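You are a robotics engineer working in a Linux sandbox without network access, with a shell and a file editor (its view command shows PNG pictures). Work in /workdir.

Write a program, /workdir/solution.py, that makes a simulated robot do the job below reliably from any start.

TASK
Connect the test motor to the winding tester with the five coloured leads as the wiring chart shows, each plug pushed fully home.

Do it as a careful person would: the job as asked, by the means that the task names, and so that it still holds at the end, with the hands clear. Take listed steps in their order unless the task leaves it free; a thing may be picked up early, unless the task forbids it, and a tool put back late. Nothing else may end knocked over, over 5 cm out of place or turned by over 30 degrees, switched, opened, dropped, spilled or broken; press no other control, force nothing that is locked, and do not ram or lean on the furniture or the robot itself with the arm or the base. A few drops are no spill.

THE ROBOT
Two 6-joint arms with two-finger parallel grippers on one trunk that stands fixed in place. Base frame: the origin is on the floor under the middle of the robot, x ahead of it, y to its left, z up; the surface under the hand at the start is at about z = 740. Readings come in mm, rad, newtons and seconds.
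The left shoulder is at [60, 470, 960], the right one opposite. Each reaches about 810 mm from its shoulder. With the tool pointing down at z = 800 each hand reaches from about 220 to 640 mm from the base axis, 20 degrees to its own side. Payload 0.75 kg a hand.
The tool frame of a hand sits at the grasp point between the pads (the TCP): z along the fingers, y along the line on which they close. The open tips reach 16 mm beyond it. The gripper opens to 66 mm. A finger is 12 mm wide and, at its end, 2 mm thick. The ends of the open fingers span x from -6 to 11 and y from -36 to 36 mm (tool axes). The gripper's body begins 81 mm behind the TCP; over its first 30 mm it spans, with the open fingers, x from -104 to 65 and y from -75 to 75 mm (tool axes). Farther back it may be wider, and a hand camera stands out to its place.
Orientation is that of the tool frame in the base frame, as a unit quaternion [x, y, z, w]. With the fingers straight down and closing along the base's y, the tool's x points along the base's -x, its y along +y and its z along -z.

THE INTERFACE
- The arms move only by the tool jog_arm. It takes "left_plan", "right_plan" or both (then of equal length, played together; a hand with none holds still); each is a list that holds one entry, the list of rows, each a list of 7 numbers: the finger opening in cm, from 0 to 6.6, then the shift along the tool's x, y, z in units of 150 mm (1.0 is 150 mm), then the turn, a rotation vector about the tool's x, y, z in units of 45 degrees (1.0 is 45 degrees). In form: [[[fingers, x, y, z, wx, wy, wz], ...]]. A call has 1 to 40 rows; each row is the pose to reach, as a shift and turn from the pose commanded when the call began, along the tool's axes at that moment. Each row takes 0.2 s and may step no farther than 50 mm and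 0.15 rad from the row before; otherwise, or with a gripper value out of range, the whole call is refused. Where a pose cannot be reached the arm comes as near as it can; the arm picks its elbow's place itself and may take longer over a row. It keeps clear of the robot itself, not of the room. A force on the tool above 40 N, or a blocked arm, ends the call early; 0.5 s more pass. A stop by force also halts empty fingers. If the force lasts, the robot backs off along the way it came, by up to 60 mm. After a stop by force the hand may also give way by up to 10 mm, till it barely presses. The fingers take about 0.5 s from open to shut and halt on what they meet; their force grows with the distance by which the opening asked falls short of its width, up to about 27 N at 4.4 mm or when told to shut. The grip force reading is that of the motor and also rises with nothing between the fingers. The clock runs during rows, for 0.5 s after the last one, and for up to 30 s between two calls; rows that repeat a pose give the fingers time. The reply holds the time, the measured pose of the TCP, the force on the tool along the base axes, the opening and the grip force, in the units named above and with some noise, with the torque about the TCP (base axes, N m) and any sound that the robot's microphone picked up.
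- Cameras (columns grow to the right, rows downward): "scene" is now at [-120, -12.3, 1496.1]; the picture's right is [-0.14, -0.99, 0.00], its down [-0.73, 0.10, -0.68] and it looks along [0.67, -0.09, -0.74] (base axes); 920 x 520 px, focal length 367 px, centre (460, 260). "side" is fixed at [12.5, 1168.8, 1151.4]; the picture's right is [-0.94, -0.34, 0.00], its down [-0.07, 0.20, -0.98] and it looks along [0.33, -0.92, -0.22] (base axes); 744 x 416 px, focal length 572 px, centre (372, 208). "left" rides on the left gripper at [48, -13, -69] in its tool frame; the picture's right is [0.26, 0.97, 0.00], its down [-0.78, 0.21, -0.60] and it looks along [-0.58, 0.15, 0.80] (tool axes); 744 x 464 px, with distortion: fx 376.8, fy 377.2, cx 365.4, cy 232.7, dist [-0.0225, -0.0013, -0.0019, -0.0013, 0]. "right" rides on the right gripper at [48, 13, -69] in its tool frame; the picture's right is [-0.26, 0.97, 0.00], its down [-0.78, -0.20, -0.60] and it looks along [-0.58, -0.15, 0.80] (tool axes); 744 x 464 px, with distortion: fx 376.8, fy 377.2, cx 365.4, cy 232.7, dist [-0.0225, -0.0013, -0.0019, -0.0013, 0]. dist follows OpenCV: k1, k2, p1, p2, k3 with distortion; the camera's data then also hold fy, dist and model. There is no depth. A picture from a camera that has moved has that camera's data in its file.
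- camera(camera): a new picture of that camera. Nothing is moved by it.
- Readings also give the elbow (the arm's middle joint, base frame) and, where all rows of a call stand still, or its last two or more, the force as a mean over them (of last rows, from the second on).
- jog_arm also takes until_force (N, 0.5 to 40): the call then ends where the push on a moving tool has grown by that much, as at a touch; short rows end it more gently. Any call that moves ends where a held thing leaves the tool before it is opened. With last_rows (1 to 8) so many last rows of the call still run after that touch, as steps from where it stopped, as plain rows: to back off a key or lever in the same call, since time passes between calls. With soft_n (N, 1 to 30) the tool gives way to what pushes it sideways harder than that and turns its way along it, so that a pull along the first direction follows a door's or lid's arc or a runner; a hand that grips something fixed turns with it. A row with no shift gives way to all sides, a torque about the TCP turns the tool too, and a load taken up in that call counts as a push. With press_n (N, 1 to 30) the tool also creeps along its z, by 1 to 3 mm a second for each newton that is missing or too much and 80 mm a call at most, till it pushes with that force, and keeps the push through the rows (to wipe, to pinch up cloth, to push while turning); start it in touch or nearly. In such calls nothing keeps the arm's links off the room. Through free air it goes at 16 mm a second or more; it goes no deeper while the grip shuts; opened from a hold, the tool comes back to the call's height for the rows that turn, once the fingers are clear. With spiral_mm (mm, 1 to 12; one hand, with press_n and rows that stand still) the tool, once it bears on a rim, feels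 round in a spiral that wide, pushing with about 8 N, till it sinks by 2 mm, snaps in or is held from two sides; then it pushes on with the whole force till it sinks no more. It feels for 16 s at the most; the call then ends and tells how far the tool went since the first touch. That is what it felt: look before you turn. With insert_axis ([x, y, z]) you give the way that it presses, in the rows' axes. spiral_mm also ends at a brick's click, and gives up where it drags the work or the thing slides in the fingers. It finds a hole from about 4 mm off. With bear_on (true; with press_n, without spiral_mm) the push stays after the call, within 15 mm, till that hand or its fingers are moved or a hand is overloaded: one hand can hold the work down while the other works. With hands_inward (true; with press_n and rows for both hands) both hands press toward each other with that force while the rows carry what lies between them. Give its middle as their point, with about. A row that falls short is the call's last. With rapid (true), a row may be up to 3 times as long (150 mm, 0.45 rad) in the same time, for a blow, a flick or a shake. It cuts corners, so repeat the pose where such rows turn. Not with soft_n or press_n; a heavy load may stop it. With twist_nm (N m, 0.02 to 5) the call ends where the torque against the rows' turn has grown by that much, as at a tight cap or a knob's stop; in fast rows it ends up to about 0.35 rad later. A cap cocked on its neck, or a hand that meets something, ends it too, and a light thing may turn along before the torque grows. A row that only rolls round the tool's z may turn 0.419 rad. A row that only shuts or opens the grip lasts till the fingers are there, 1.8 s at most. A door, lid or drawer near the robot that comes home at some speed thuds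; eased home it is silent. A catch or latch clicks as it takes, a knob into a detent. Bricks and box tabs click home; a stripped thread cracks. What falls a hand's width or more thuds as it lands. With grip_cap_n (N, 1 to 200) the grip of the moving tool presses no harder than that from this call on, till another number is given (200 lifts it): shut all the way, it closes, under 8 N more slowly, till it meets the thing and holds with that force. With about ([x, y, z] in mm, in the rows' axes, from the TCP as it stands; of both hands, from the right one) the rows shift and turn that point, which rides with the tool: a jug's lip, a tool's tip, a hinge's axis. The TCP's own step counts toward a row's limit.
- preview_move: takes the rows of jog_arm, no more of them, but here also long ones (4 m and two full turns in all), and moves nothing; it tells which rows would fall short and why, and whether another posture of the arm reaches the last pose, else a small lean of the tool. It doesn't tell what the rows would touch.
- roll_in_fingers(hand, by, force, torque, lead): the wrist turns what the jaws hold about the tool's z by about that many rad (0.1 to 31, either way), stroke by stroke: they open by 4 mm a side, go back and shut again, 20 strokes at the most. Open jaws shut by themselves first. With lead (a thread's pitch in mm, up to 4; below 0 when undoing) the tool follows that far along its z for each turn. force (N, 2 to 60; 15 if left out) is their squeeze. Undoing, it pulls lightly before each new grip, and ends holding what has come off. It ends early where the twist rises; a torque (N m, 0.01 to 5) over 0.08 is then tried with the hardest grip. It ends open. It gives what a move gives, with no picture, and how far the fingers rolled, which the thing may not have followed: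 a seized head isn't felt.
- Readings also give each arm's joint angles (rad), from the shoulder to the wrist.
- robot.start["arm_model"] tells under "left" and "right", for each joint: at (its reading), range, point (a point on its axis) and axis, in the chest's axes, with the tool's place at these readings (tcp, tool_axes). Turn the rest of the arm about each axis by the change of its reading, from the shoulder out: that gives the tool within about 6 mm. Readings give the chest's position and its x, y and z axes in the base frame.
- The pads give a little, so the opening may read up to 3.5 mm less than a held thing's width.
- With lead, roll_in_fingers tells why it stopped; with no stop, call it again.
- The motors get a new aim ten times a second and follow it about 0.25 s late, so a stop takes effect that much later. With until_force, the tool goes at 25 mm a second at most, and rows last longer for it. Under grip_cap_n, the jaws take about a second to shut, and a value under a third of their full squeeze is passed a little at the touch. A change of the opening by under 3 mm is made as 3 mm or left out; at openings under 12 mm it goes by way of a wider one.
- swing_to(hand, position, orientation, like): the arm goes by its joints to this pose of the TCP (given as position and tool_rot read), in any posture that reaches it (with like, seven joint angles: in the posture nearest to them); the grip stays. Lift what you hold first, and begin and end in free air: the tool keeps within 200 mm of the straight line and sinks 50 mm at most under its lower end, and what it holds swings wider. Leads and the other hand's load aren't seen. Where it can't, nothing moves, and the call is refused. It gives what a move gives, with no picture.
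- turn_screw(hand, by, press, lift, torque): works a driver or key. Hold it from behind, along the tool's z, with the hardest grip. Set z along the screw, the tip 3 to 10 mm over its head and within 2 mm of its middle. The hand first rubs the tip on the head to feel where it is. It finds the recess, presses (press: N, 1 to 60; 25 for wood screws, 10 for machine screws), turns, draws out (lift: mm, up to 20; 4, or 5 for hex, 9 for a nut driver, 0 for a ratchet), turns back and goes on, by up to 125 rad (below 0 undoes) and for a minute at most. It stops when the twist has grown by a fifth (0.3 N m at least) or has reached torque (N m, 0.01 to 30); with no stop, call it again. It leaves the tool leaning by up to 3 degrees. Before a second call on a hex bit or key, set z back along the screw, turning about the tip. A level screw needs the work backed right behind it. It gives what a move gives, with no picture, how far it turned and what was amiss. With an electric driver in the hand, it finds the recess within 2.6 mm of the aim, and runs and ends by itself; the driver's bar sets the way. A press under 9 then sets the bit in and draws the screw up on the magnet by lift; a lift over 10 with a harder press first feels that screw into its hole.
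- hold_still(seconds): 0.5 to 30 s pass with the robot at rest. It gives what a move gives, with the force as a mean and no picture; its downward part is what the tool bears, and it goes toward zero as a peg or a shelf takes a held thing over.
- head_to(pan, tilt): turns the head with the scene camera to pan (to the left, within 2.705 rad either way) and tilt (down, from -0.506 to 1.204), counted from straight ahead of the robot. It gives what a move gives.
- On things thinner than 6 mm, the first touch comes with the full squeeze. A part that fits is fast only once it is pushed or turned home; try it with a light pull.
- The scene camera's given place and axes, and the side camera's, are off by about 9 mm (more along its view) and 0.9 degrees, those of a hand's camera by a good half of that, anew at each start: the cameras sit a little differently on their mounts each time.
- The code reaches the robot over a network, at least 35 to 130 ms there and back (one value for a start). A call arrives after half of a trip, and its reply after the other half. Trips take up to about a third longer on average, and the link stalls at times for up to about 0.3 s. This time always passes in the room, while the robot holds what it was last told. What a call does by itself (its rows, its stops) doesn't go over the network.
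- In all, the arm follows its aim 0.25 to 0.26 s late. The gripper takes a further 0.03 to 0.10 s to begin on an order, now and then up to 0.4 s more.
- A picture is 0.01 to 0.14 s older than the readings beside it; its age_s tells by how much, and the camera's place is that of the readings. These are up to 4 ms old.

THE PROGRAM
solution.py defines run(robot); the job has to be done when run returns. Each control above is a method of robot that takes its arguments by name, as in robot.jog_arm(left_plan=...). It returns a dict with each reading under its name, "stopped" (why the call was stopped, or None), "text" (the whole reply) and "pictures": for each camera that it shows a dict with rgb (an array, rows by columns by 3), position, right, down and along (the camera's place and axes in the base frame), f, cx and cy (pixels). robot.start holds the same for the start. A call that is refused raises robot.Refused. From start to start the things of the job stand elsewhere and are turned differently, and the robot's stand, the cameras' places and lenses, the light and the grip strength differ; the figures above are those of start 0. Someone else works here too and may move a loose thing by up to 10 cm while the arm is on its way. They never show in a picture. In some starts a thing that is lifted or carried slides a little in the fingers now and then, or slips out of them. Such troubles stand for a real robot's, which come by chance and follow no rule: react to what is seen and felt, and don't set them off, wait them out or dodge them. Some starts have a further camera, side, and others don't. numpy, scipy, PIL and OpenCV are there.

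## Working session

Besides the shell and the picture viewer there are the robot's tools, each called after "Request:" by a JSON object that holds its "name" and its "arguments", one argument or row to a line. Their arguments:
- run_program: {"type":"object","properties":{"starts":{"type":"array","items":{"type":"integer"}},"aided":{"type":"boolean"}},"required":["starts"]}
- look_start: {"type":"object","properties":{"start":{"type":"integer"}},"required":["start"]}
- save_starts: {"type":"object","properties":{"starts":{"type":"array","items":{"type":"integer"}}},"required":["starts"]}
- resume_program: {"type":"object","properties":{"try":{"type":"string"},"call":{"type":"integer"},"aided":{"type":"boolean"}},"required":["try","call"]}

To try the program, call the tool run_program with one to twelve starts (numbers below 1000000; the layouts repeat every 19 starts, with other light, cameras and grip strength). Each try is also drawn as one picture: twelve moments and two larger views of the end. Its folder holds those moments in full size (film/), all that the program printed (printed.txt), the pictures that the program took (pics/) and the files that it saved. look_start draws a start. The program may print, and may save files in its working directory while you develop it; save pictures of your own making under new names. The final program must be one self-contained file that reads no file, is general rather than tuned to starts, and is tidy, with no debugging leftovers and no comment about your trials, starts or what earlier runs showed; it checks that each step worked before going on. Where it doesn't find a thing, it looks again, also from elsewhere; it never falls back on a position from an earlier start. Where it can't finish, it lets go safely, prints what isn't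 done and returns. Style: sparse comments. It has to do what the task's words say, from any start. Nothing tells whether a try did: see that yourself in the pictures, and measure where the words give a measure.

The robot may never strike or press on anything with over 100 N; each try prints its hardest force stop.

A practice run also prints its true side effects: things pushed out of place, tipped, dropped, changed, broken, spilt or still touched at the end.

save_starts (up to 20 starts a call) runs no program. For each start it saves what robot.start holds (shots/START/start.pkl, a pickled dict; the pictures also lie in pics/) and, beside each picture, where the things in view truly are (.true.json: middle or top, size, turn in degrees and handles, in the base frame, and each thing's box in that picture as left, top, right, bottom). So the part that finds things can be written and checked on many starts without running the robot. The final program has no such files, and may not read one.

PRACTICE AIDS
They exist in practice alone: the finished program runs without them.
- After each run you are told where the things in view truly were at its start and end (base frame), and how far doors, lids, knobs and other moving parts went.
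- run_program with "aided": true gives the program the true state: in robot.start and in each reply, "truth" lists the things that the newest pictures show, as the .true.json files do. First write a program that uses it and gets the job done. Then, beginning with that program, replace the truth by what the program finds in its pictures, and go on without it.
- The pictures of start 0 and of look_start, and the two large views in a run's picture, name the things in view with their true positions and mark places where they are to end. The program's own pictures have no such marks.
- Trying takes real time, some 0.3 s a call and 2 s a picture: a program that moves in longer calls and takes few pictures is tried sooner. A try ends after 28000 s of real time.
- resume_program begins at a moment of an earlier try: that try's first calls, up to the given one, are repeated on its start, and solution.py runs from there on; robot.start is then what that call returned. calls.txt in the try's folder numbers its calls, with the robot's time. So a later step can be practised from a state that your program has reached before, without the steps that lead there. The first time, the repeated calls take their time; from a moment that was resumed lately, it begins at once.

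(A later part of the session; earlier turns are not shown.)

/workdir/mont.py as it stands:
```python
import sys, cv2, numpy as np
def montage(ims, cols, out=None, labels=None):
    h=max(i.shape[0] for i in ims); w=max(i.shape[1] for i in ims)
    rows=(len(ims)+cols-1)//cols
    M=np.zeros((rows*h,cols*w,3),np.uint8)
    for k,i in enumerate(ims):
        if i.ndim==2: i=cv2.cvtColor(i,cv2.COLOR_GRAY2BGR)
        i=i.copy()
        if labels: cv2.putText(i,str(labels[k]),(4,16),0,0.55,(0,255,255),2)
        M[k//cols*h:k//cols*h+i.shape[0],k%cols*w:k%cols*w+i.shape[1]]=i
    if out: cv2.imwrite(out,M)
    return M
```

```bash
cd /workdir; ls runs/002_start0 runs/002_start0/pics | head -80; head -c 5000 runs/002_start0/printed.txt; head -5 runs/002_start0/calls.txt | cut -c1-300
```

```text
runs/002_start0:
calls.txt
film
film.png
log.pkl
pics
printed.txt
solution.py

runs/002_start0/pics:
000_left.json
000_left.png
000_right.json
000_right.png
000_scene.json
000_scene.png
000_side.json
000_side.png
003_scene.json
003_scene.png
006_left.json
006_left.png
009_left.json
009_left.png
013_left.json
013_left.png
016_left.json
016_left.png
020_left.json
020_left.png
023_left.json
023_left.png
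026_left.json
026_left.png
027_side.json
027_side.png
030_left.json
030_left.png
032_left.json
032_left.png
034_left.json
034_left.png
036_left.json
036_left.png
039_left.json
039_left.png
040_side.json
040_side.png
045_right.json
045_right.png
048_right.json
048_right.png
051_right.json
051_right.png
055_right.json
055_right.png
058_right.json
058_right.png
062_right.json
062_right.png
065_right.json
065_right.png
068_right.json
068_right.png
070_right.json
070_right.png
left go [ 330  250 1000] err [-0.7 -3.8 -0.1] [-0.5   0.42 -0.44] F [1.9, -1.9, 0.7] q [0.831, -0.162, 0.0, 1.995, -0.276, 1.082, 0.927] t 1.4
clock: 1.4
left_position: [329.3, 246.2, 999.9]
left_tool_rot: [0.003, 0.985, -0.005, 0.17]
left_wrist_force: [1.9, -1.9, 0.7]
left_wrist_torque: [-0.02, 0.0, -0.03]
left_finger_gap: 65.9
left_grip_force: 0.2
left_joint angles: [0.831, -0.162, 0.0, 1.995, -0.276, 1.082, 0.927]
left_elbow: [66.9, 462.0, 1266.1]
right_position: [374.3, -185.4, 1016.5]
right_tool_rot: [-0.003, 1.0, -0.006, -0.007]
right_wrist_force: [-0.7, 0.4, -0.1]
right_wrist_torque: [0.01, 0.02, 0.0]
right_finger_gap: 65.9
right_grip_force: 0.1
right_joint angles: [0.737, 0.237, 0.0, 1.403, 0.002, 1.52, 0.73]
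right_elbow: [155.3, -384.1, 1238.0]
left joints allow a turn about the tool's z of: [3.84, -2.094]
chest position: [-0.0, 0.3, 959.8]
chest axes: [[1.0, 0.0, 0.0], [0.0, 1.0, 0.0], [0.0, 0.0, 1.0]]
head pan, tilt: [-0.14, 0.829] ['stopped', 'text', 'clock', 'left_position', 'left_tool_rot', 'left_wrist_force', 'left_wrist_torque', 'left_finger_gap', 'left_grip_force', 'left_joint angles', 'left_elbow', 'right_position', 'right_tool_rot', 'right_wrist_force', 'right_wrist_torque', 'right_finger_gap', 'right_grip_force', 'right_joint angles', 'right_elbow', "left joints allow a turn about the tool's z of", 'chest position', 'chest axes', 'head pan, tilt', 'truth', 'pictures'] [] 0.3458220958709717
right go [ 330 -330 1000] err [1.2 3.3 1.2] [ 0.47  0.19 -0.03] F [1.8, 0.8, 0.7] q [0.609, -0.335, 0.0, 2.155, -0.218, 1.042, 0.695] t 3.0
taken ['stopped', 'text', 'taken', 'truth', 'pictures'] 0.704340934753418
left go [420 110 880] err [1.4 9.6 1.8] [ 0.71 -0.02  0.9 ] F [-1.0, 3.0, 0.0] q [0.934, 0.438, 0.0, 1.663, -0.597, 0.82, 1.311] t 4.8
left go [420 110 880] err [ 1.  -2.3 -0.8] [-0.06 -0.27  0.22] F [-1.8, 3.5, 0.3] q [0.946, 0.461, 0.0, 1.635, -0.595, 0.812, 1.314] t 5.6
left go [440 110 810] err [-3.7 -4.3  0.6] [-0.26  0.2  -0.78] F [-2.2, 1.4, 1.2] q [0.918, 0.614, 0.0, 1.63, -0.675, 0.672, 1.396] t 6.8
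left go [440 110 810] err [ 0.5 -2.3  1. ] [-0.04 -0.38 -0.72] F [-1.6, 1.5, 0.7] q [0.913, 0.616, 0.0, 1.628, -0.691, 0.67, 1.401] t 7.6
left go [470 110 795] err [0.4 3.8 0.3] [0.07 0.2  1.09] F [-2.5, 3.1, 1.1] q [0.855, 0.693, 0.0, 1.538, -0.661, 0.67, 1.351] t 8.4
left go [470 110 795] err [ 1.8  0.2 -0.3] [-0.12  0.34  0.44] F [-2.6, 2.8, 1.5] q [0.855, 0.702, 0.0, 1.522, -0.648, 0.668, 1.33] t 9.1
left go [470  70 795] err [-2.4 -3.7 -7.8] [ 0.75  0.07 -1.13] F [2.4, -2.5, -2.0] q [0.84, 0.702, 0.0, 1.597, -0.609, 0.302, 1.447] t 10.4
left go [470  70 795] err [-1.   1.5 -4.2] [-0.17  0.35  0.02] F [1.5, -2.4, -2.8] q [0.831, 0.686, 0.0, 1.616, -0.609, 0.293, 1.464] t 11.4
left go [450 150 795] err [ 0.8 -2.1  2.1] [-0.77 -0.04  0.52] F [2.3, -2.4, -1.7] q [0.785, 0.548, 0.0, 1.82, -0.703, 0.389, 1.141] t 12.8
left go [450 150 795] err [0.3 0.8 1.7] [ 0.22 -0.06 -0.04] F [1.4, -0.8, -2.1] q [0.785, 0.546, 0.0, 1.826, -0.712, 0.396, 1.133] t 13.6
left go [470 110 795] err [0.2 4.5 5.5] [ 0.01 -0.63 -0.11] F [-3.4, 3.0, 0.7] q [0.784, 0.73, 0.0, 1.37, -0.251, 0.864, 0.93] t 15.0
left go [470 110 795] err [0.8 1.  0.9] [-0.06  0.18  0.45] F [-2.3, 2.8, 1.2] q [0.784, 0.752, 0.0, 1.34, -0.236, 0.88, 0.929] t 15.8
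left go [420 110 860] err [ 2.3 -2.3 -8.9] [ 0.51  0.3  -0.39] F [2.5, -3.4, -1.7] q [0.862, 0.569, 0.0, 1.473, -0.244, 0.951, 0.979] t 17.0
left go [420 110 860] err [ 0.7  0.8 -0.6] [ 0.34 -0.17  0.04] F [3.1, -3.2, -1.2] q [0.862, 0.543, 0.0, 1.489, -0.248, 0.956, 0.99] t 17.8
left go [370 280 860] err [-1.6 -4.9  0.8] [-0.75 -0.03 -0.85] F [3.0, -2.7, -1.2] q [0.761, 0.429, 0.0, 1.756, -0.377, 1.337, 2.477] t 21.2
left go [370 290 800] err [ 0.  -2.2  9.7] [-1.   -0.69  0.07] F [0.3, -0.6, 1.3] q [0.737, 0.513, 0.0, 1.824, -0.407, 1.183, 2.538] t 22.2
left go [370 290 800] err [-1.7  2.6 -3.2] [0.18 0.33 0.01] F [-1.6, 0.8, 0.8] q [0.731, 0.548, 0.0, 1.824, -0.412, 1.176, 2.541] t 23.6
left go [370 290 800] err [-0.4  1.9 -1.5] [0.33 0.25 0.32] F [-1.5, 1.5, 0.2] q [0.731, 0.55, 0.0, 1.815, -0.412, 1.187, 2.543] t 25.1
left go [370 290 800] err [ 0.1  1.8 -1.1] [0.41 0.13 0.45] F [-0.7, 0.3, -0.3] q [0.731, 0.55, 0.0, 1.813, -0.414, 1.187, 2.546] t 26.5
left go [ 330  250 1000] err [-3.1 -0.5 -4.7] [0.7  0.08 0.01] F [-0.6, 0.0, -1.6] q [0.841, -0.162, 0.0, 2.012, -0.3, 1.082, 0.953] t 29.9
right go [ 420 -180  880] err [-0.4 -7.1  2.4] [-0.63  0.57 -0.29] F [-0.9, -2.6, 0.2] q [0.829, 0.29, 0.0, 1.901, -0.616, 0.695, 1.26] t 31.9
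right go [ 420 -180  880] err [-0.2  1.1 -1.2] [ 0.   -0.13  0.  ] F [-2.1, -1.6, -0.1] q [0.843, 0.307, 0.0, 1.894, -0.641, 0.677, 1.297] t 32.6
right go [ 440 -180  810] err [-2.4  4.5  1.6] [ 0.1  -0.27  0.5 ] F [-2.9, -2.0, 0.7] q [0.813, 0.485, 0.0, 1.876, -0.787, 0.536, 1.445] t 33.8
right go [ 440 -180  810] err [ 1.1  0.5 -0.6] [ 0.22 -0.02  0.06] F [-2.4, -2.6, 0.7] q [0.801, 0.49, 0.0, 1.874, -0.784, 0.531, 1.44] t 34.6
right go [ 470 -1 1.4 s jog_arm
2 3.0 s jog_arm
3 3.0 s camera
4 4.8 s jog_arm
5 5.6 s jog_arm
```

```bash
cd /workdir; python3 -c "
from mont import *
d='runs/002_start0/pics/'
n=['006_left','009_left','013_left','016_left','020_left','023_left']
montage([cv2.imread(d+x+'.png') for x in n],2,'view/a.png',n)
n=['030_left','032_left','034_left','036_left','051_right','055_right']
montage([cv2.imread(d+x+'.png') for x in n],2,'view/b.png',n)
"
```

```text
(no output)
```

View /workdir/view/a.png

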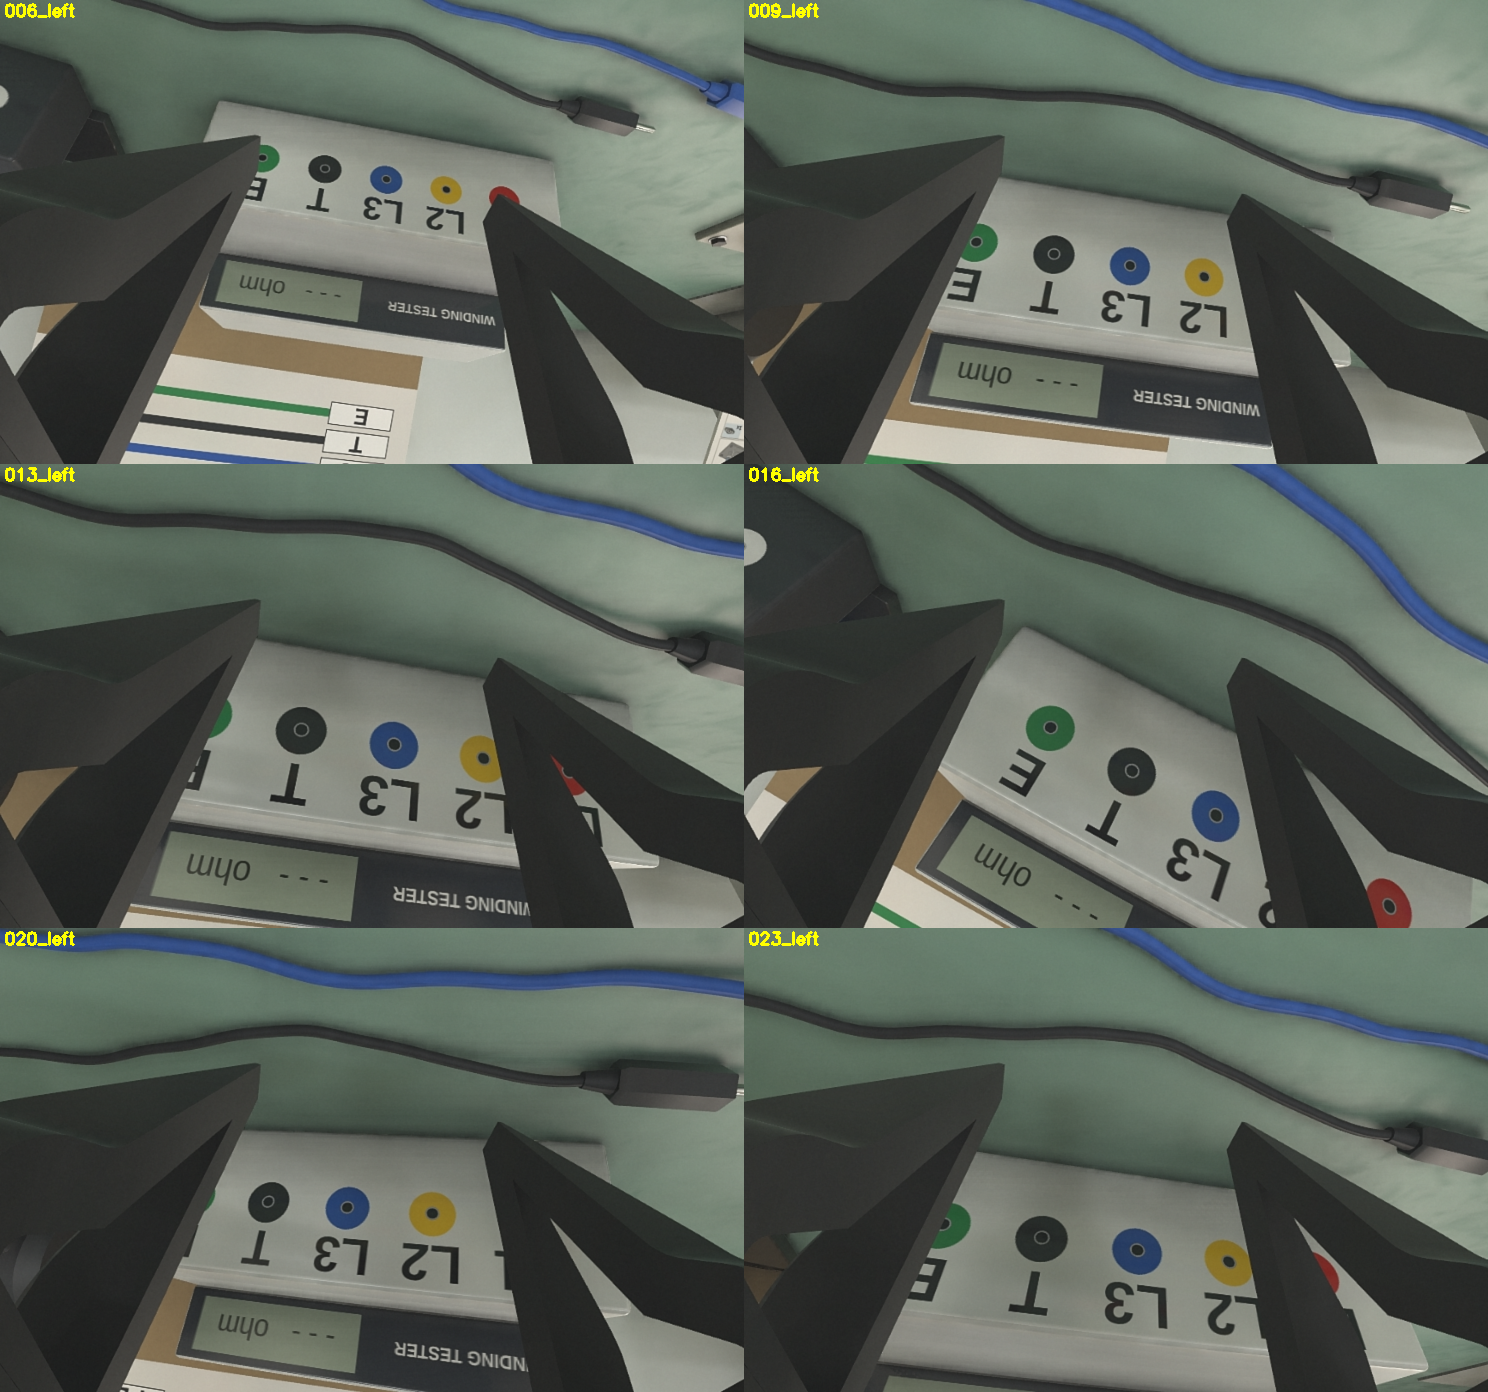

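View /workdir/view/b.png

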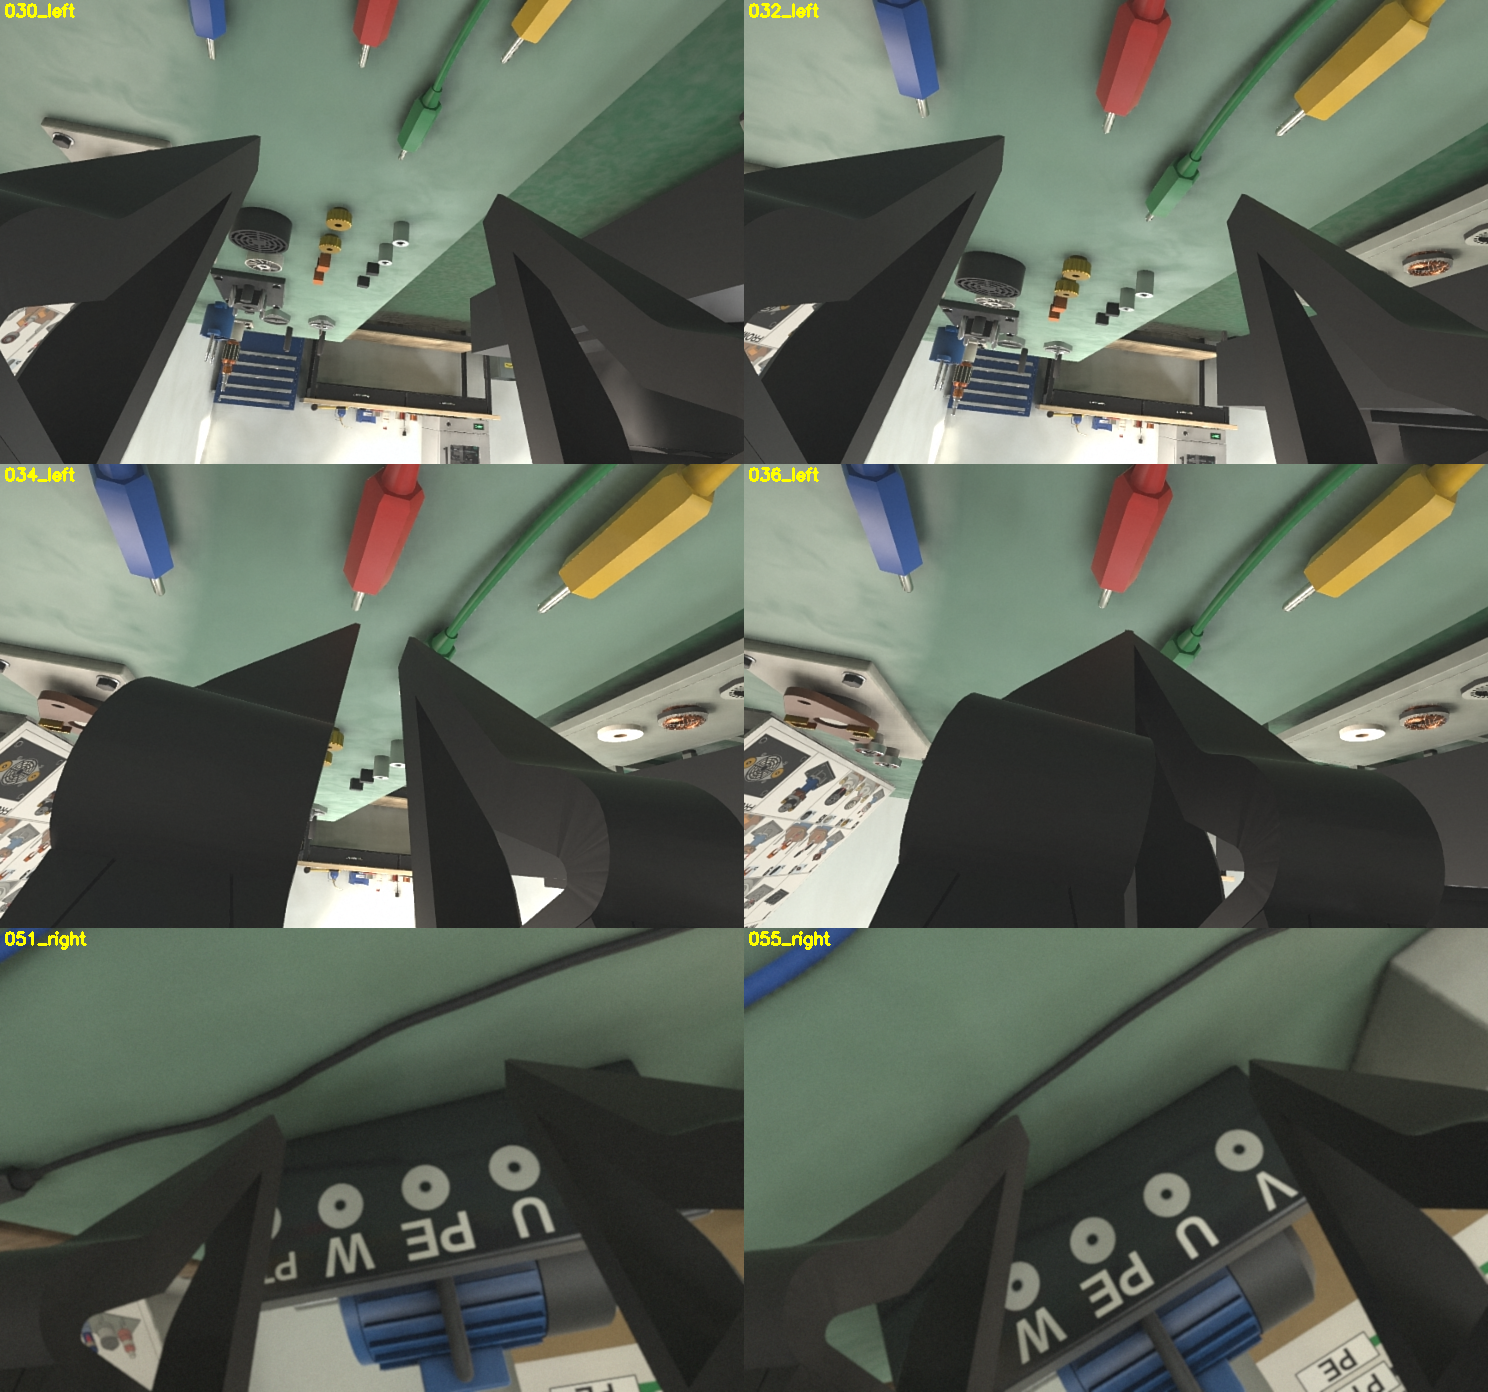

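```bash
cd /workdir; python3 -c "
from mont import *
d='runs/002_start0/pics/'
def crop(n,x,y,w,h,s): return cv2.resize(cv2.imread(d+n+'.png')[y:y+h,x:x+w],None,fx=s,fy=s,interpolation=cv2.INTER_CUBIC)
montage([crop('034_left',510,0,234,160,3),crop('009_left',580,140,164,112,4.28),crop('027_side',200,100,280,192,2.5),crop('040_side',220,140,280,192,2.5)],2,'view/a.png')
"
```

```text
(no output)
```

View /workdir/view/a.png

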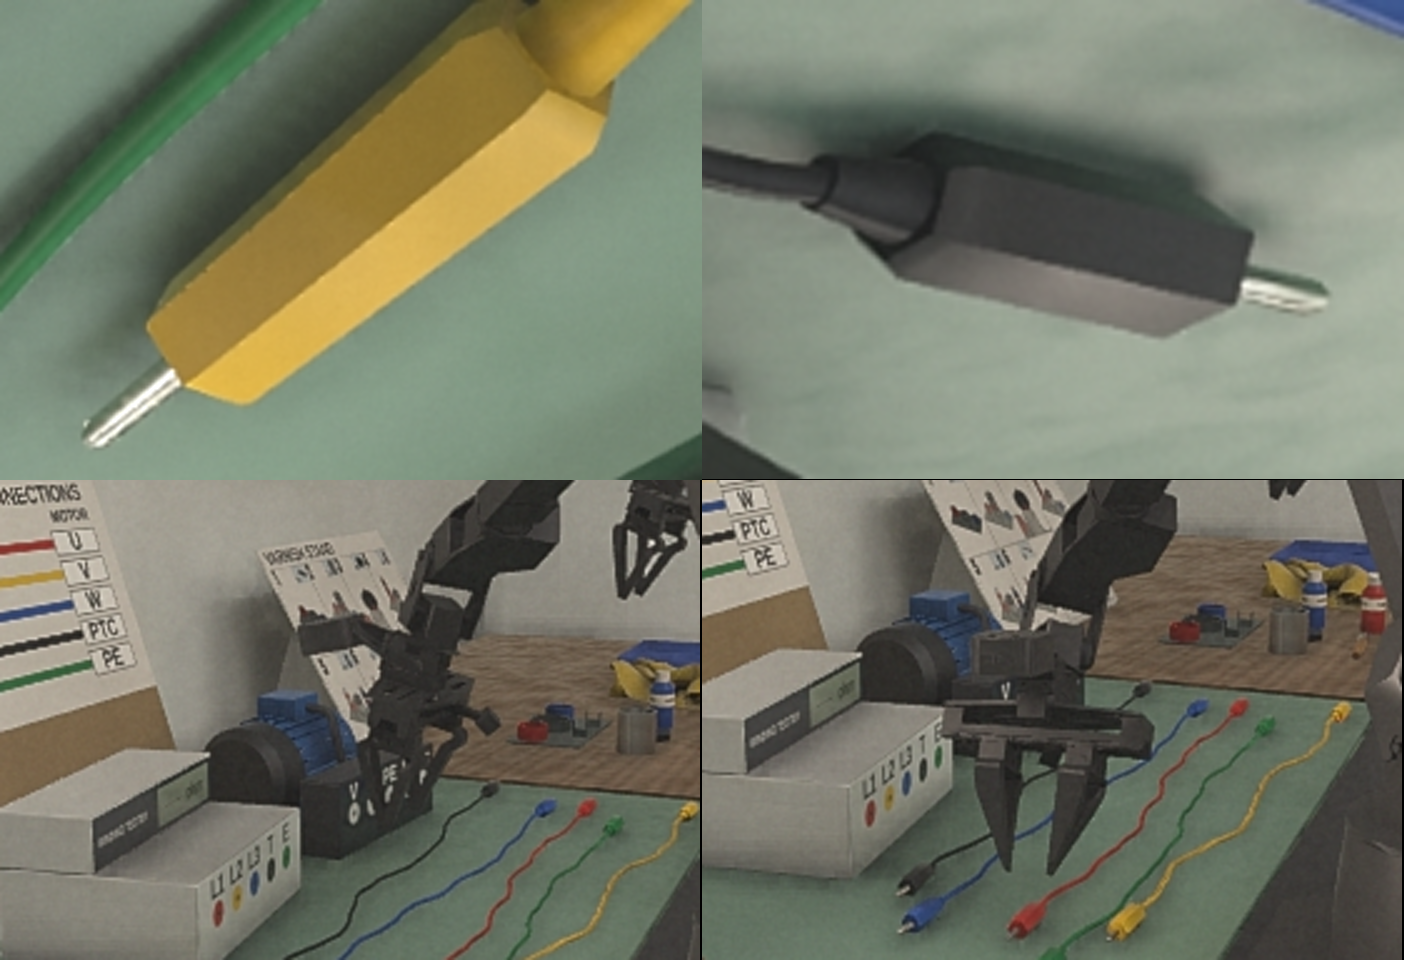

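```bash
cd /workdir; cat > dev/tools.py <<'E'
import pickle, json, sys
import numpy as np, cv2
sys.path.insert(0,'/workdir')
from mont import montage
from scipy.spatial.transform import Rotation as Rot
from scipy.optimize import least_squares
np.set_printoptions(precision=2, suppress=True, linewidth=170)
K=np.array([[376.8,0,365.4],[0,377.2,232.7],[0,0,1]]); D=np.array([-0.0225,-0.0013,-0.0019,-0.0013,0])
def proj(X):
    X=np.asarray(X,float).reshape(-1,3)
    return cv2.projectPoints(X,np.zeros(3),np.zeros(3),K,D)[0].reshape(-1,2)
def pics(run):
    L=pickle.load(open(f'/workdir/runs/{run}/log.pkl','rb'))
    return [(e[1],e[2],e[3]['pictures'][e[1]],e[4],e[3].get('truth')) for e in L if e[0]=='pic']
def camRT(p): return np.array([p['right'],p['down'],p['along']]).T, np.array(p['position'])
E
cat > dev/g1.py <<'E'
from tools import *
P=pics('002_start0')
for i,p in enumerate(P): print(i,p[0],p[3][p[0]+'_position'] if p[0]!='side' else '', p[3]['left_finger_gap'])
s=8*np.sqrt(3)/2
def Y(u,v): return (510+(u+.5)/3-.5,(v+.5)/3-.5)
def B(u,v): return (580+(u-702+.5)/4.28-.5,140+(v+.5)/4.28-.5)
# plug frame: x to pin, z up, origin front face centre
def model(L,pin,rel):
    return dict(rl=[-L,4,s],rr=[-L,-4,s],fl=[0,4,s],fr=[0,-4,s],sr=[-L,-8,0],sf=[0,-8,0],tr=[-L,8,0],tf=[0,8,0],tip=[pin,0,0],rel=[-L-rel,0,0])
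y=dict(rl=Y(549,90),rr=Y(503,27),fl=Y(186,385),fr=Y(147,324),tr=Y(604,117),tf=Y(244,404),tip=Y(86,443))
b=dict(rl=B(958,166),rr=B(946,230),fl=B(1253,231),fr=B(1235,302),sr=B(894,273),sf=B(1165,337),tr=B(933,132),tip=B(1328,299),rel=B(820,182))
for obs,k in((y,10),(b,1)):
    Rc,pc=camRT(P[k][2])
    c=np.array([303,278+14,747.]) if obs is y else np.array([477,257+14,747.])
    R0=Rc.T@Rot.from_euler('z',90,degrees=True).as_matrix(); t0=Rc.T@(c-pc)
    def f(x):
        m=model(*x[6:9]); X=np.array([m[a] for a in obs])
        return np.r_[(proj(X@(Rot.from_rotvec(x[:3]).as_matrix()@R0).T+t0+x[3:6])-np.array(list(obs.values()))).ravel(),0.001*(x[8]-12)]
    r=least_squares(f,np.r_[np.zeros(6),35,18,12])
    print(np.degrees(Rc@r.x[:3]),Rc@r.x[3:6],r.x[6:],r.fun,t0)
E
cd dev; python3 g1.py
```

```text
0 left [421.0, 107.7, 879.2] 65.9
1 left [440.5, 107.7, 811.0] 65.9
2 left [471.8, 110.2, 794.7] 65.9
3 left [469.0, 71.5, 790.8] 65.9
4 left [450.3, 150.8, 796.7] 65.9
5 left [470.8, 111.0, 795.9] 65.9
6 left [420.7, 110.8, 859.4] 65.9
7 side  65.9
8 left [368.4, 275.1, 860.8] 65.9
9 left [370.0, 287.8, 809.7] 65.9
10 left [368.3, 292.6, 796.8] 13.6
11 left [369.6, 291.9, 798.5] 0.0
12 left [370.1, 291.8, 798.9] 30.1
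13 side  30.1
14 right [419.8, -178.9, 878.8] 30.1
15 right [441.1, -179.5, 809.4] 30.1
16 right [471.7, -180.9, 794.9] 30.1
17 right [470.1, -141.4, 791.7] 30.1
18 right [449.1, -220.3, 795.4] 30.1
19 right [469.7, -180.0, 794.8] 30.1
20 right [419.0, -178.9, 860.4] 30.1
21 right [373.0, -316.5, 866.6] 30.1
22 right [368.9, -328.5, 803.4] 30.1
[ 7.78 56.71 -4.51] [-11.47  16.42 -19.32] [41.56 19.58 12.  ] [ 0.93 -0.38 -2.09 -0.79  0.67 -1.    1.46  1.75  1.14  1.4  -2.16 -1.06  0.02  0.03  0.  ] [ 68.97 -34.15 114.62]
[  8.78 -61.73   4.58] [ 9.5   2.58 -5.68] [32.9  16.6  10.73] [ 1.23 -0.78 -0.53  1.17 -0.34 -0.14 -0.83  0.06 -0.2  -0.27  1.27 -0.16 -0.58  0.12 -0.05  0.2   0.05 -0.21 -0.  ] [158.02 -13.43 167.58]
```

```bash
cd /workdir/dev; cat > g2.py <<'E'
from tools import *
P=pics('002_start0')
def discs(rgb,dark):
    out=[]
    g=cv2.GaussianBlur(rgb,(0,0),0.8).astype(float)
    if dark: m=g.mean(2)>90
    else:
        sat=(g.max(2)-g.min(2))/(g.max(2)+1); m=(sat>0.4)|(g.mean(2)<75)
    cs,_=cv2.findContours(m.astype(np.uint8),cv2.RETR_LIST,cv2.CHAIN_APPROX_NONE)
    for c in cs:
        if len(c)<50 or len(c)>250: continue
        (x,y),(a,b),an=cv2.fitEllipse(c)
        A=cv2.contourArea(c)
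        if abs(A/(np.pi*a*b/4)-1)<0.03 and a/b>0.6: out.append((x,y,a,b))
    return sorted(out)
for k in list(range(7))+list(range(14,21)):
    print(k,np.array(discs(P[k][2]['rgb'],k>10)).round(1).tolist())
# rough pose from readings, rectify
E
python3 g2.py
```

```text
0 [[324.5, 168.7, 25.4, 31.2], [385.7, 179.4, 24.7, 30.0], [445.7, 189.8, 25.5, 31.2]]
1 [[309.4, 254.1, 36.3, 39.1], [385.4, 265.7, 34.9, 38.1], [459.5, 276.9, 34.5, 39.7]]
2 [[241.3, 406.1, 15.1, 19.7], [300.8, 266.2, 45.8, 49.1], [393.5, 280.9, 43.2, 46.8]]
3 [[306.0, 263.9, 42.1, 46.0], [387.1, 307.2, 45.1, 48.0], [471.2, 351.7, 42.9, 50.7]]
4 [[268.2, 273.9, 35.6, 42.1], [347.1, 279.7, 38.8, 42.2], [432.1, 285.8, 42.9, 46.0]]
5 [[297.1, 310.5, 45.0, 51.0], [392.6, 323.1, 41.7, 48.5]]
6 [[241.6, 247.8, 24.0, 33.1], [306.8, 256.4, 25.5, 32.5], [370.3, 264.7, 24.6, 31.1], [432.4, 272.7, 24.9, 32.7]]
14 [[290.1, 193.6, 25.5, 27.8], [345.1, 180.7, 26.1, 31.2], [402.9, 166.6, 26.8, 31.9], [462.4, 152.3, 27.0, 33.1]]
15 [[352.0, 268.1, 34.8, 37.6], [423.4, 252.4, 36.7, 39.3], [497.3, 236.1, 36.6, 41.6]]
16 [[340.1, 277.6, 41.6, 45.1], [425.4, 259.2, 43.8, 46.7], [514.0, 239.8, 43.6, 50.3]]
17 [[348.3, 312.0, 43.1, 46.1], [422.6, 266.6, 43.4, 45.7], [494.9, 221.9, 40.7, 47.5]]
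18 [[297.9, 288.3, 39.7, 42.4], [377.9, 278.2, 39.3, 41.5], [453.2, 268.5, 36.4, 41.6], [523.9, 259.1, 33.5, 41.2]]
19 [[344.4, 319.8, 40.7, 47.0], [433.3, 303.5, 43.1, 48.1], [526.2, 286.0, 43.0, 53.5]]
20 [[304.4, 272.9, 24.3, 31.5], [362.3, 261.3, 26.0, 32.1], [422.3, 249.4, 26.9, 32.9], [484.2, 236.7, 26.7, 34.6]]
```

```bash
cd /workdir/dev; cat >> g2.py <<'E'
idx={0:[3,2,1],1:[3,2,1],2:[None,3,2],3:[4,3,2],4:[3,2,1],5:[3,2],6:[4,3,2,1],14:[3,2,1,0],15:[3,2,1],16:[3,2,1],17:[2,1,0],18:[4,3,2,1],19:[3,2,1],20:[3,2,1,0]}
ims=[]
for ks,y0 in((range(7),100),(range(14,21),-180)):
    obs=[(k,i,d[:2]) for k in ks for i,d in zip(idx[k],discs(P[k][2]['rgb'],k>10)) if i is not None]
    def cam(k,x):
        R,p=camRT(P[k][2]); return R@Rot.from_rotvec(x[5:8]).as_matrix(),p+R@x[8:11]
    def pt(x,u,v): return x[:3]+np.outer(u,[np.sin(x[3]),-np.cos(x[3]),0])+np.outer(v,[0,0,1])
    def f(x):
        r=[]
        for k,i,d in obs:
            R,p=cam(k,x); r.append(proj((pt(x,[(i-2)*x[4]],[0])-p)@R)[0]-d)
        return np.r_[np.concatenate(r),x[8:11]/10]
    r=least_squares(f,np.r_[550,y0,780,0,32,np.zeros(6)]); x=r.x
    print(x[:3],np.degrees(x[3]),x[4],np.degrees(x[5:8]),x[8:],np.sqrt(np.mean(r.fun**2)))
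    for k in (ks[0],ks[6]):
        R,p=cam(k,x); U,V=np.meshgrid(np.arange(-120,120,1/3),np.arange(60,-55,-1/3))
        m=proj((pt(x,U.ravel(),V.ravel())-p)@R).reshape(*U.shape,2).astype(np.float32)
        im=cv2.remap(P[k][2]['rgb'][...,::-1],m,None,cv2.INTER_CUBIC)
        for u in range(-120,121,10): cv2.line(im,((u+120)*3,0),((u+120)*3,8 if u%50 else 20),(0,0,255))
        for v in range(-50,61,10): cv2.line(im,(0,(60-v)*3),(8 if v else 20,(60-v)*3),(0,0,255))
        ims.append(im)
montage(ims,2,'../view/a.png')
E
python3 g2.py | tail -2
```

```text
[540.73 134.98 785.79] 1.5811971133133615 39.38332106117603 [ 2.4  -1.15  2.81] [ 0.62  8.61 -7.53] 2.275346468580542
[ 519.75 -184.52  760.48] 4.070029379788484 40.31552629479662 [ 9.17 25.21 -2.22] [-91.73   3.6   14.39] 8.739040254472515
```

View /workdir/view/a.png

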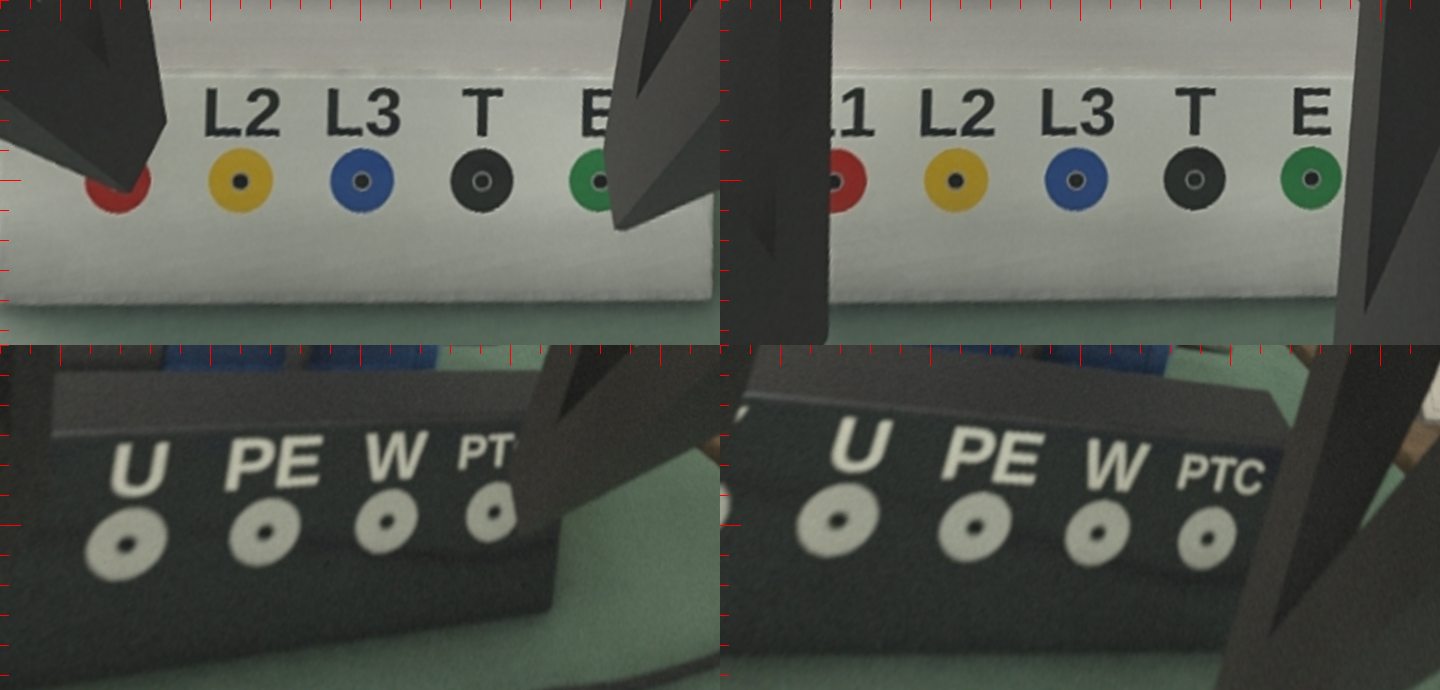

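```bash
cd /workdir/dev; sed -i 's/14:\[3,2,1,0\]/14:[4,3,2,1]/; s/20:\[3,2,1,0\]/20:[4,3,2,1]/; s/18:\[4,3,2,1\]/18:[4,3,2,1]/' g2.py; sed -i 's/print(x\[:3\],/print(r.fun.round(0));print(x[:3],/' g2.py; python3 g2.py | tail -6
```

```text
[ 2.  0.  1. -0. -1. -0.  3.  1.  3.  0.  1. -1.  1. -0.  0. -2. -0.  2.  1.  1.  1. -0.  3.  6.  3.  4.  2.  2. -5. -4. -4. -4. -3. -2. -2. -2. -2. -1. -3. -1.  0.  1.
 -1.]
[540.73 134.98 785.79] 1.5811971133133615 39.38332106117603 [ 2.4  -1.15  2.81] [ 0.62  8.61 -7.53] 2.275346468580542
[-1.  0. -0. -0.  0. -0.  1. -0. -1. -1. -1. -1. -1. -1.  0. -1. -1. -1. -0. -0.  0. -0.  0.  0.  1.  0.  0.  1. -0.  1.  0.  1.  0.  2.  1. -1.  0. -0. -0. -0.  1.  0.
  0.  0.  0.  0.  1.  0. -1. -0. -2.]
[ 544.23 -178.    781.34] -3.8971842299834956 40.76692867474304 [-0.26 -1.26  2.16] [ -5.14  -1.07 -18.34] 0.7290047007640426
```

View /workdir/view/a.png

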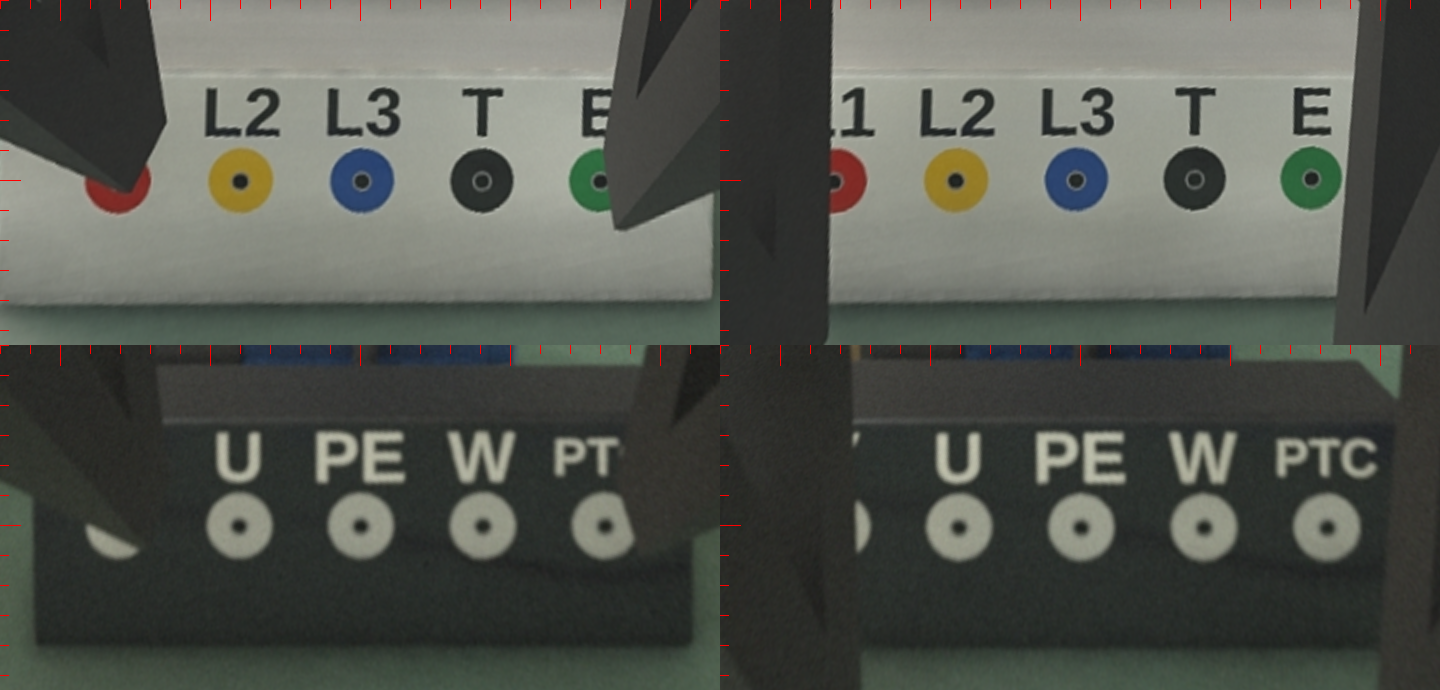

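```bash
cd /workdir/dev; cat > g3.py <<'E'
from tools import *
P=pics('002_start0')
def crop(rgb,x,y,w,h,s,g=0.55):
    im=(255*(rgb[y:y+h,x:x+w,::-1]/255.)**g).astype(np.uint8)
    im=cv2.resize(im,None,fx=s,fy=s,interpolation=cv2.INTER_CUBIC)
    for u in range((x+19)//20*20,x+w,20):
        X=int((u-x+.5)*s); cv2.line(im,(X,0),(X,6),(0,0,255)); 
        if u%40==0: cv2.putText(im,str(u),(X-12,18),0,0.4,(0,0,255))
    for v in range((y+19)//20*20,y+h,20):
        Y=int((v-y+.5)*s); cv2.line(im,(0,Y),(6,Y),(0,0,255)); cv2.putText(im,str(v),(8,Y+4),0,0.4,(0,0,255))
    return im
if __name__=='__main__':
    montage([crop(P[9][2]['rgb'],100,110,540,230,2.6),crop(P[12][2]['rgb'],100,110,540,230,2.6)],1,'../view/a.png')
E
python3 g3.py
```

```text
(no output)
```

View /workdir/view/a.png

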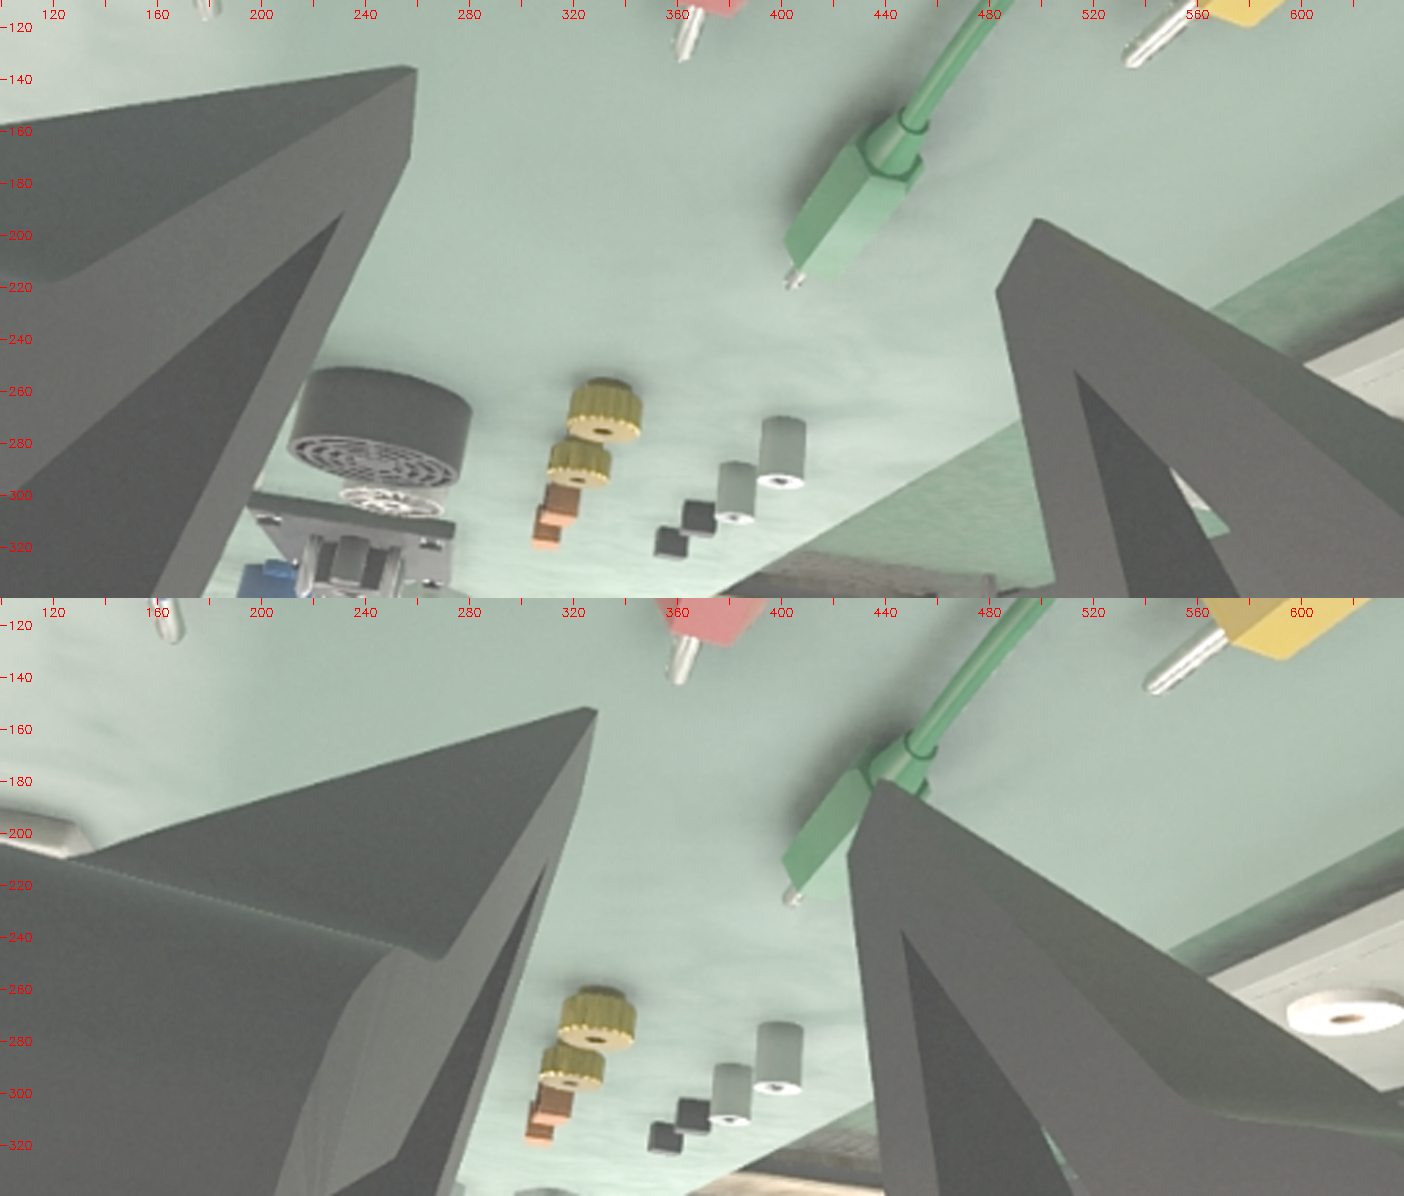

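```bash
cd /workdir/dev; cat > g4.py <<'E'
from tools import *
P=pics('002_start0')
for k in (9,14):
    c=P[k][0]; Rc,pc=camRT(P[k][2]); Rt=Rot.from_quat(P[k][3][c+'_tool_rot']).as_matrix(); pt=np.array(P[k][3][c+'_position'])
    print((Rt.T@Rc).T.round(4).tolist(),Rt.T@(pc-pt))
    if k==9: R=Rt.T@Rc; t=Rt.T@(pc-pt)
obs={(65.9,-1):dict(A=(260,136.3),B=(257.3,170),W=(231.5,190.5),O=(255,134.7),K=(122,219)),
(65.9,1):dict(A=(498,193.3),B=(482.5,221.5),W=(512.5,251.5),O=(501.5,194.2)),
(30.1,-1):dict(A=(329.6,152.7),B=(322.5,185),W=(309.5,210),O=(325,151),K=(269,249.5)),
(30.1,1):dict(A=(437.5,179),B=(425.3,208.5),W=(446.5,237.5),O=(441.5,180),K=(557,305))}
names='ABWOK'
def f(x):
    X=x[:15].reshape(5,3); r=[]
    RR=Rot.from_rotvec([x[16],0,x[17]]).as_matrix()@R
    for (g,s),d in obs.items():
        for n,uv in d.items():
            p=X[names.index(n)]; r.append(proj((np.array([p[0],s*(p[1]+g/2),p[2]])-t-[0,x[15],0])@RR)[0]-uv)
    return np.concatenate(r)
r=least_squares(f,np.r_[np.tile([0,0,5.],5),0,0,0]); print(r.x[:15].reshape(5,3),r.x[15],np.degrees(r.x[16:]),r.fun)
E
python3 g4.py
```

```text
[[0.2554, 0.9668, 0.0003], [-0.775, 0.2049, -0.5978], [-0.578, 0.1524, 0.8017]] [ 47.97 -12.05 -68.61]
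[[-0.2563, 0.9666, -0.0015], [-0.7755, -0.2065, -0.5966], [-0.577, -0.1518, 0.8026]] [ 48.39  12.   -69.82]
[[  5.15  -0.07  22.08]
 [ -4.65  -0.13  22.03]
 [ -1.39   1.91   4.71]
 [  5.06   1.21  22.42]
 [ 15.34   5.8  -31.21]] -4.667374070781134 [-0.04  0.05] [ 0.09 -0.18 -0.45  0.12 -0.26  0.79  0.25  0.01 -0.29  0.53 -0.3   0.17 -0.09 -0.14 -0.3   0.53 -0.15 -0.07  0.07  0.12  0.25  0.07  0.48 -1.65 -0.15  0.42  0.2  -0.56
  0.4  -0.04 -0.05 -0.14  0.12  0.39  0.47 -0.29 -0.13 -0.05]
```

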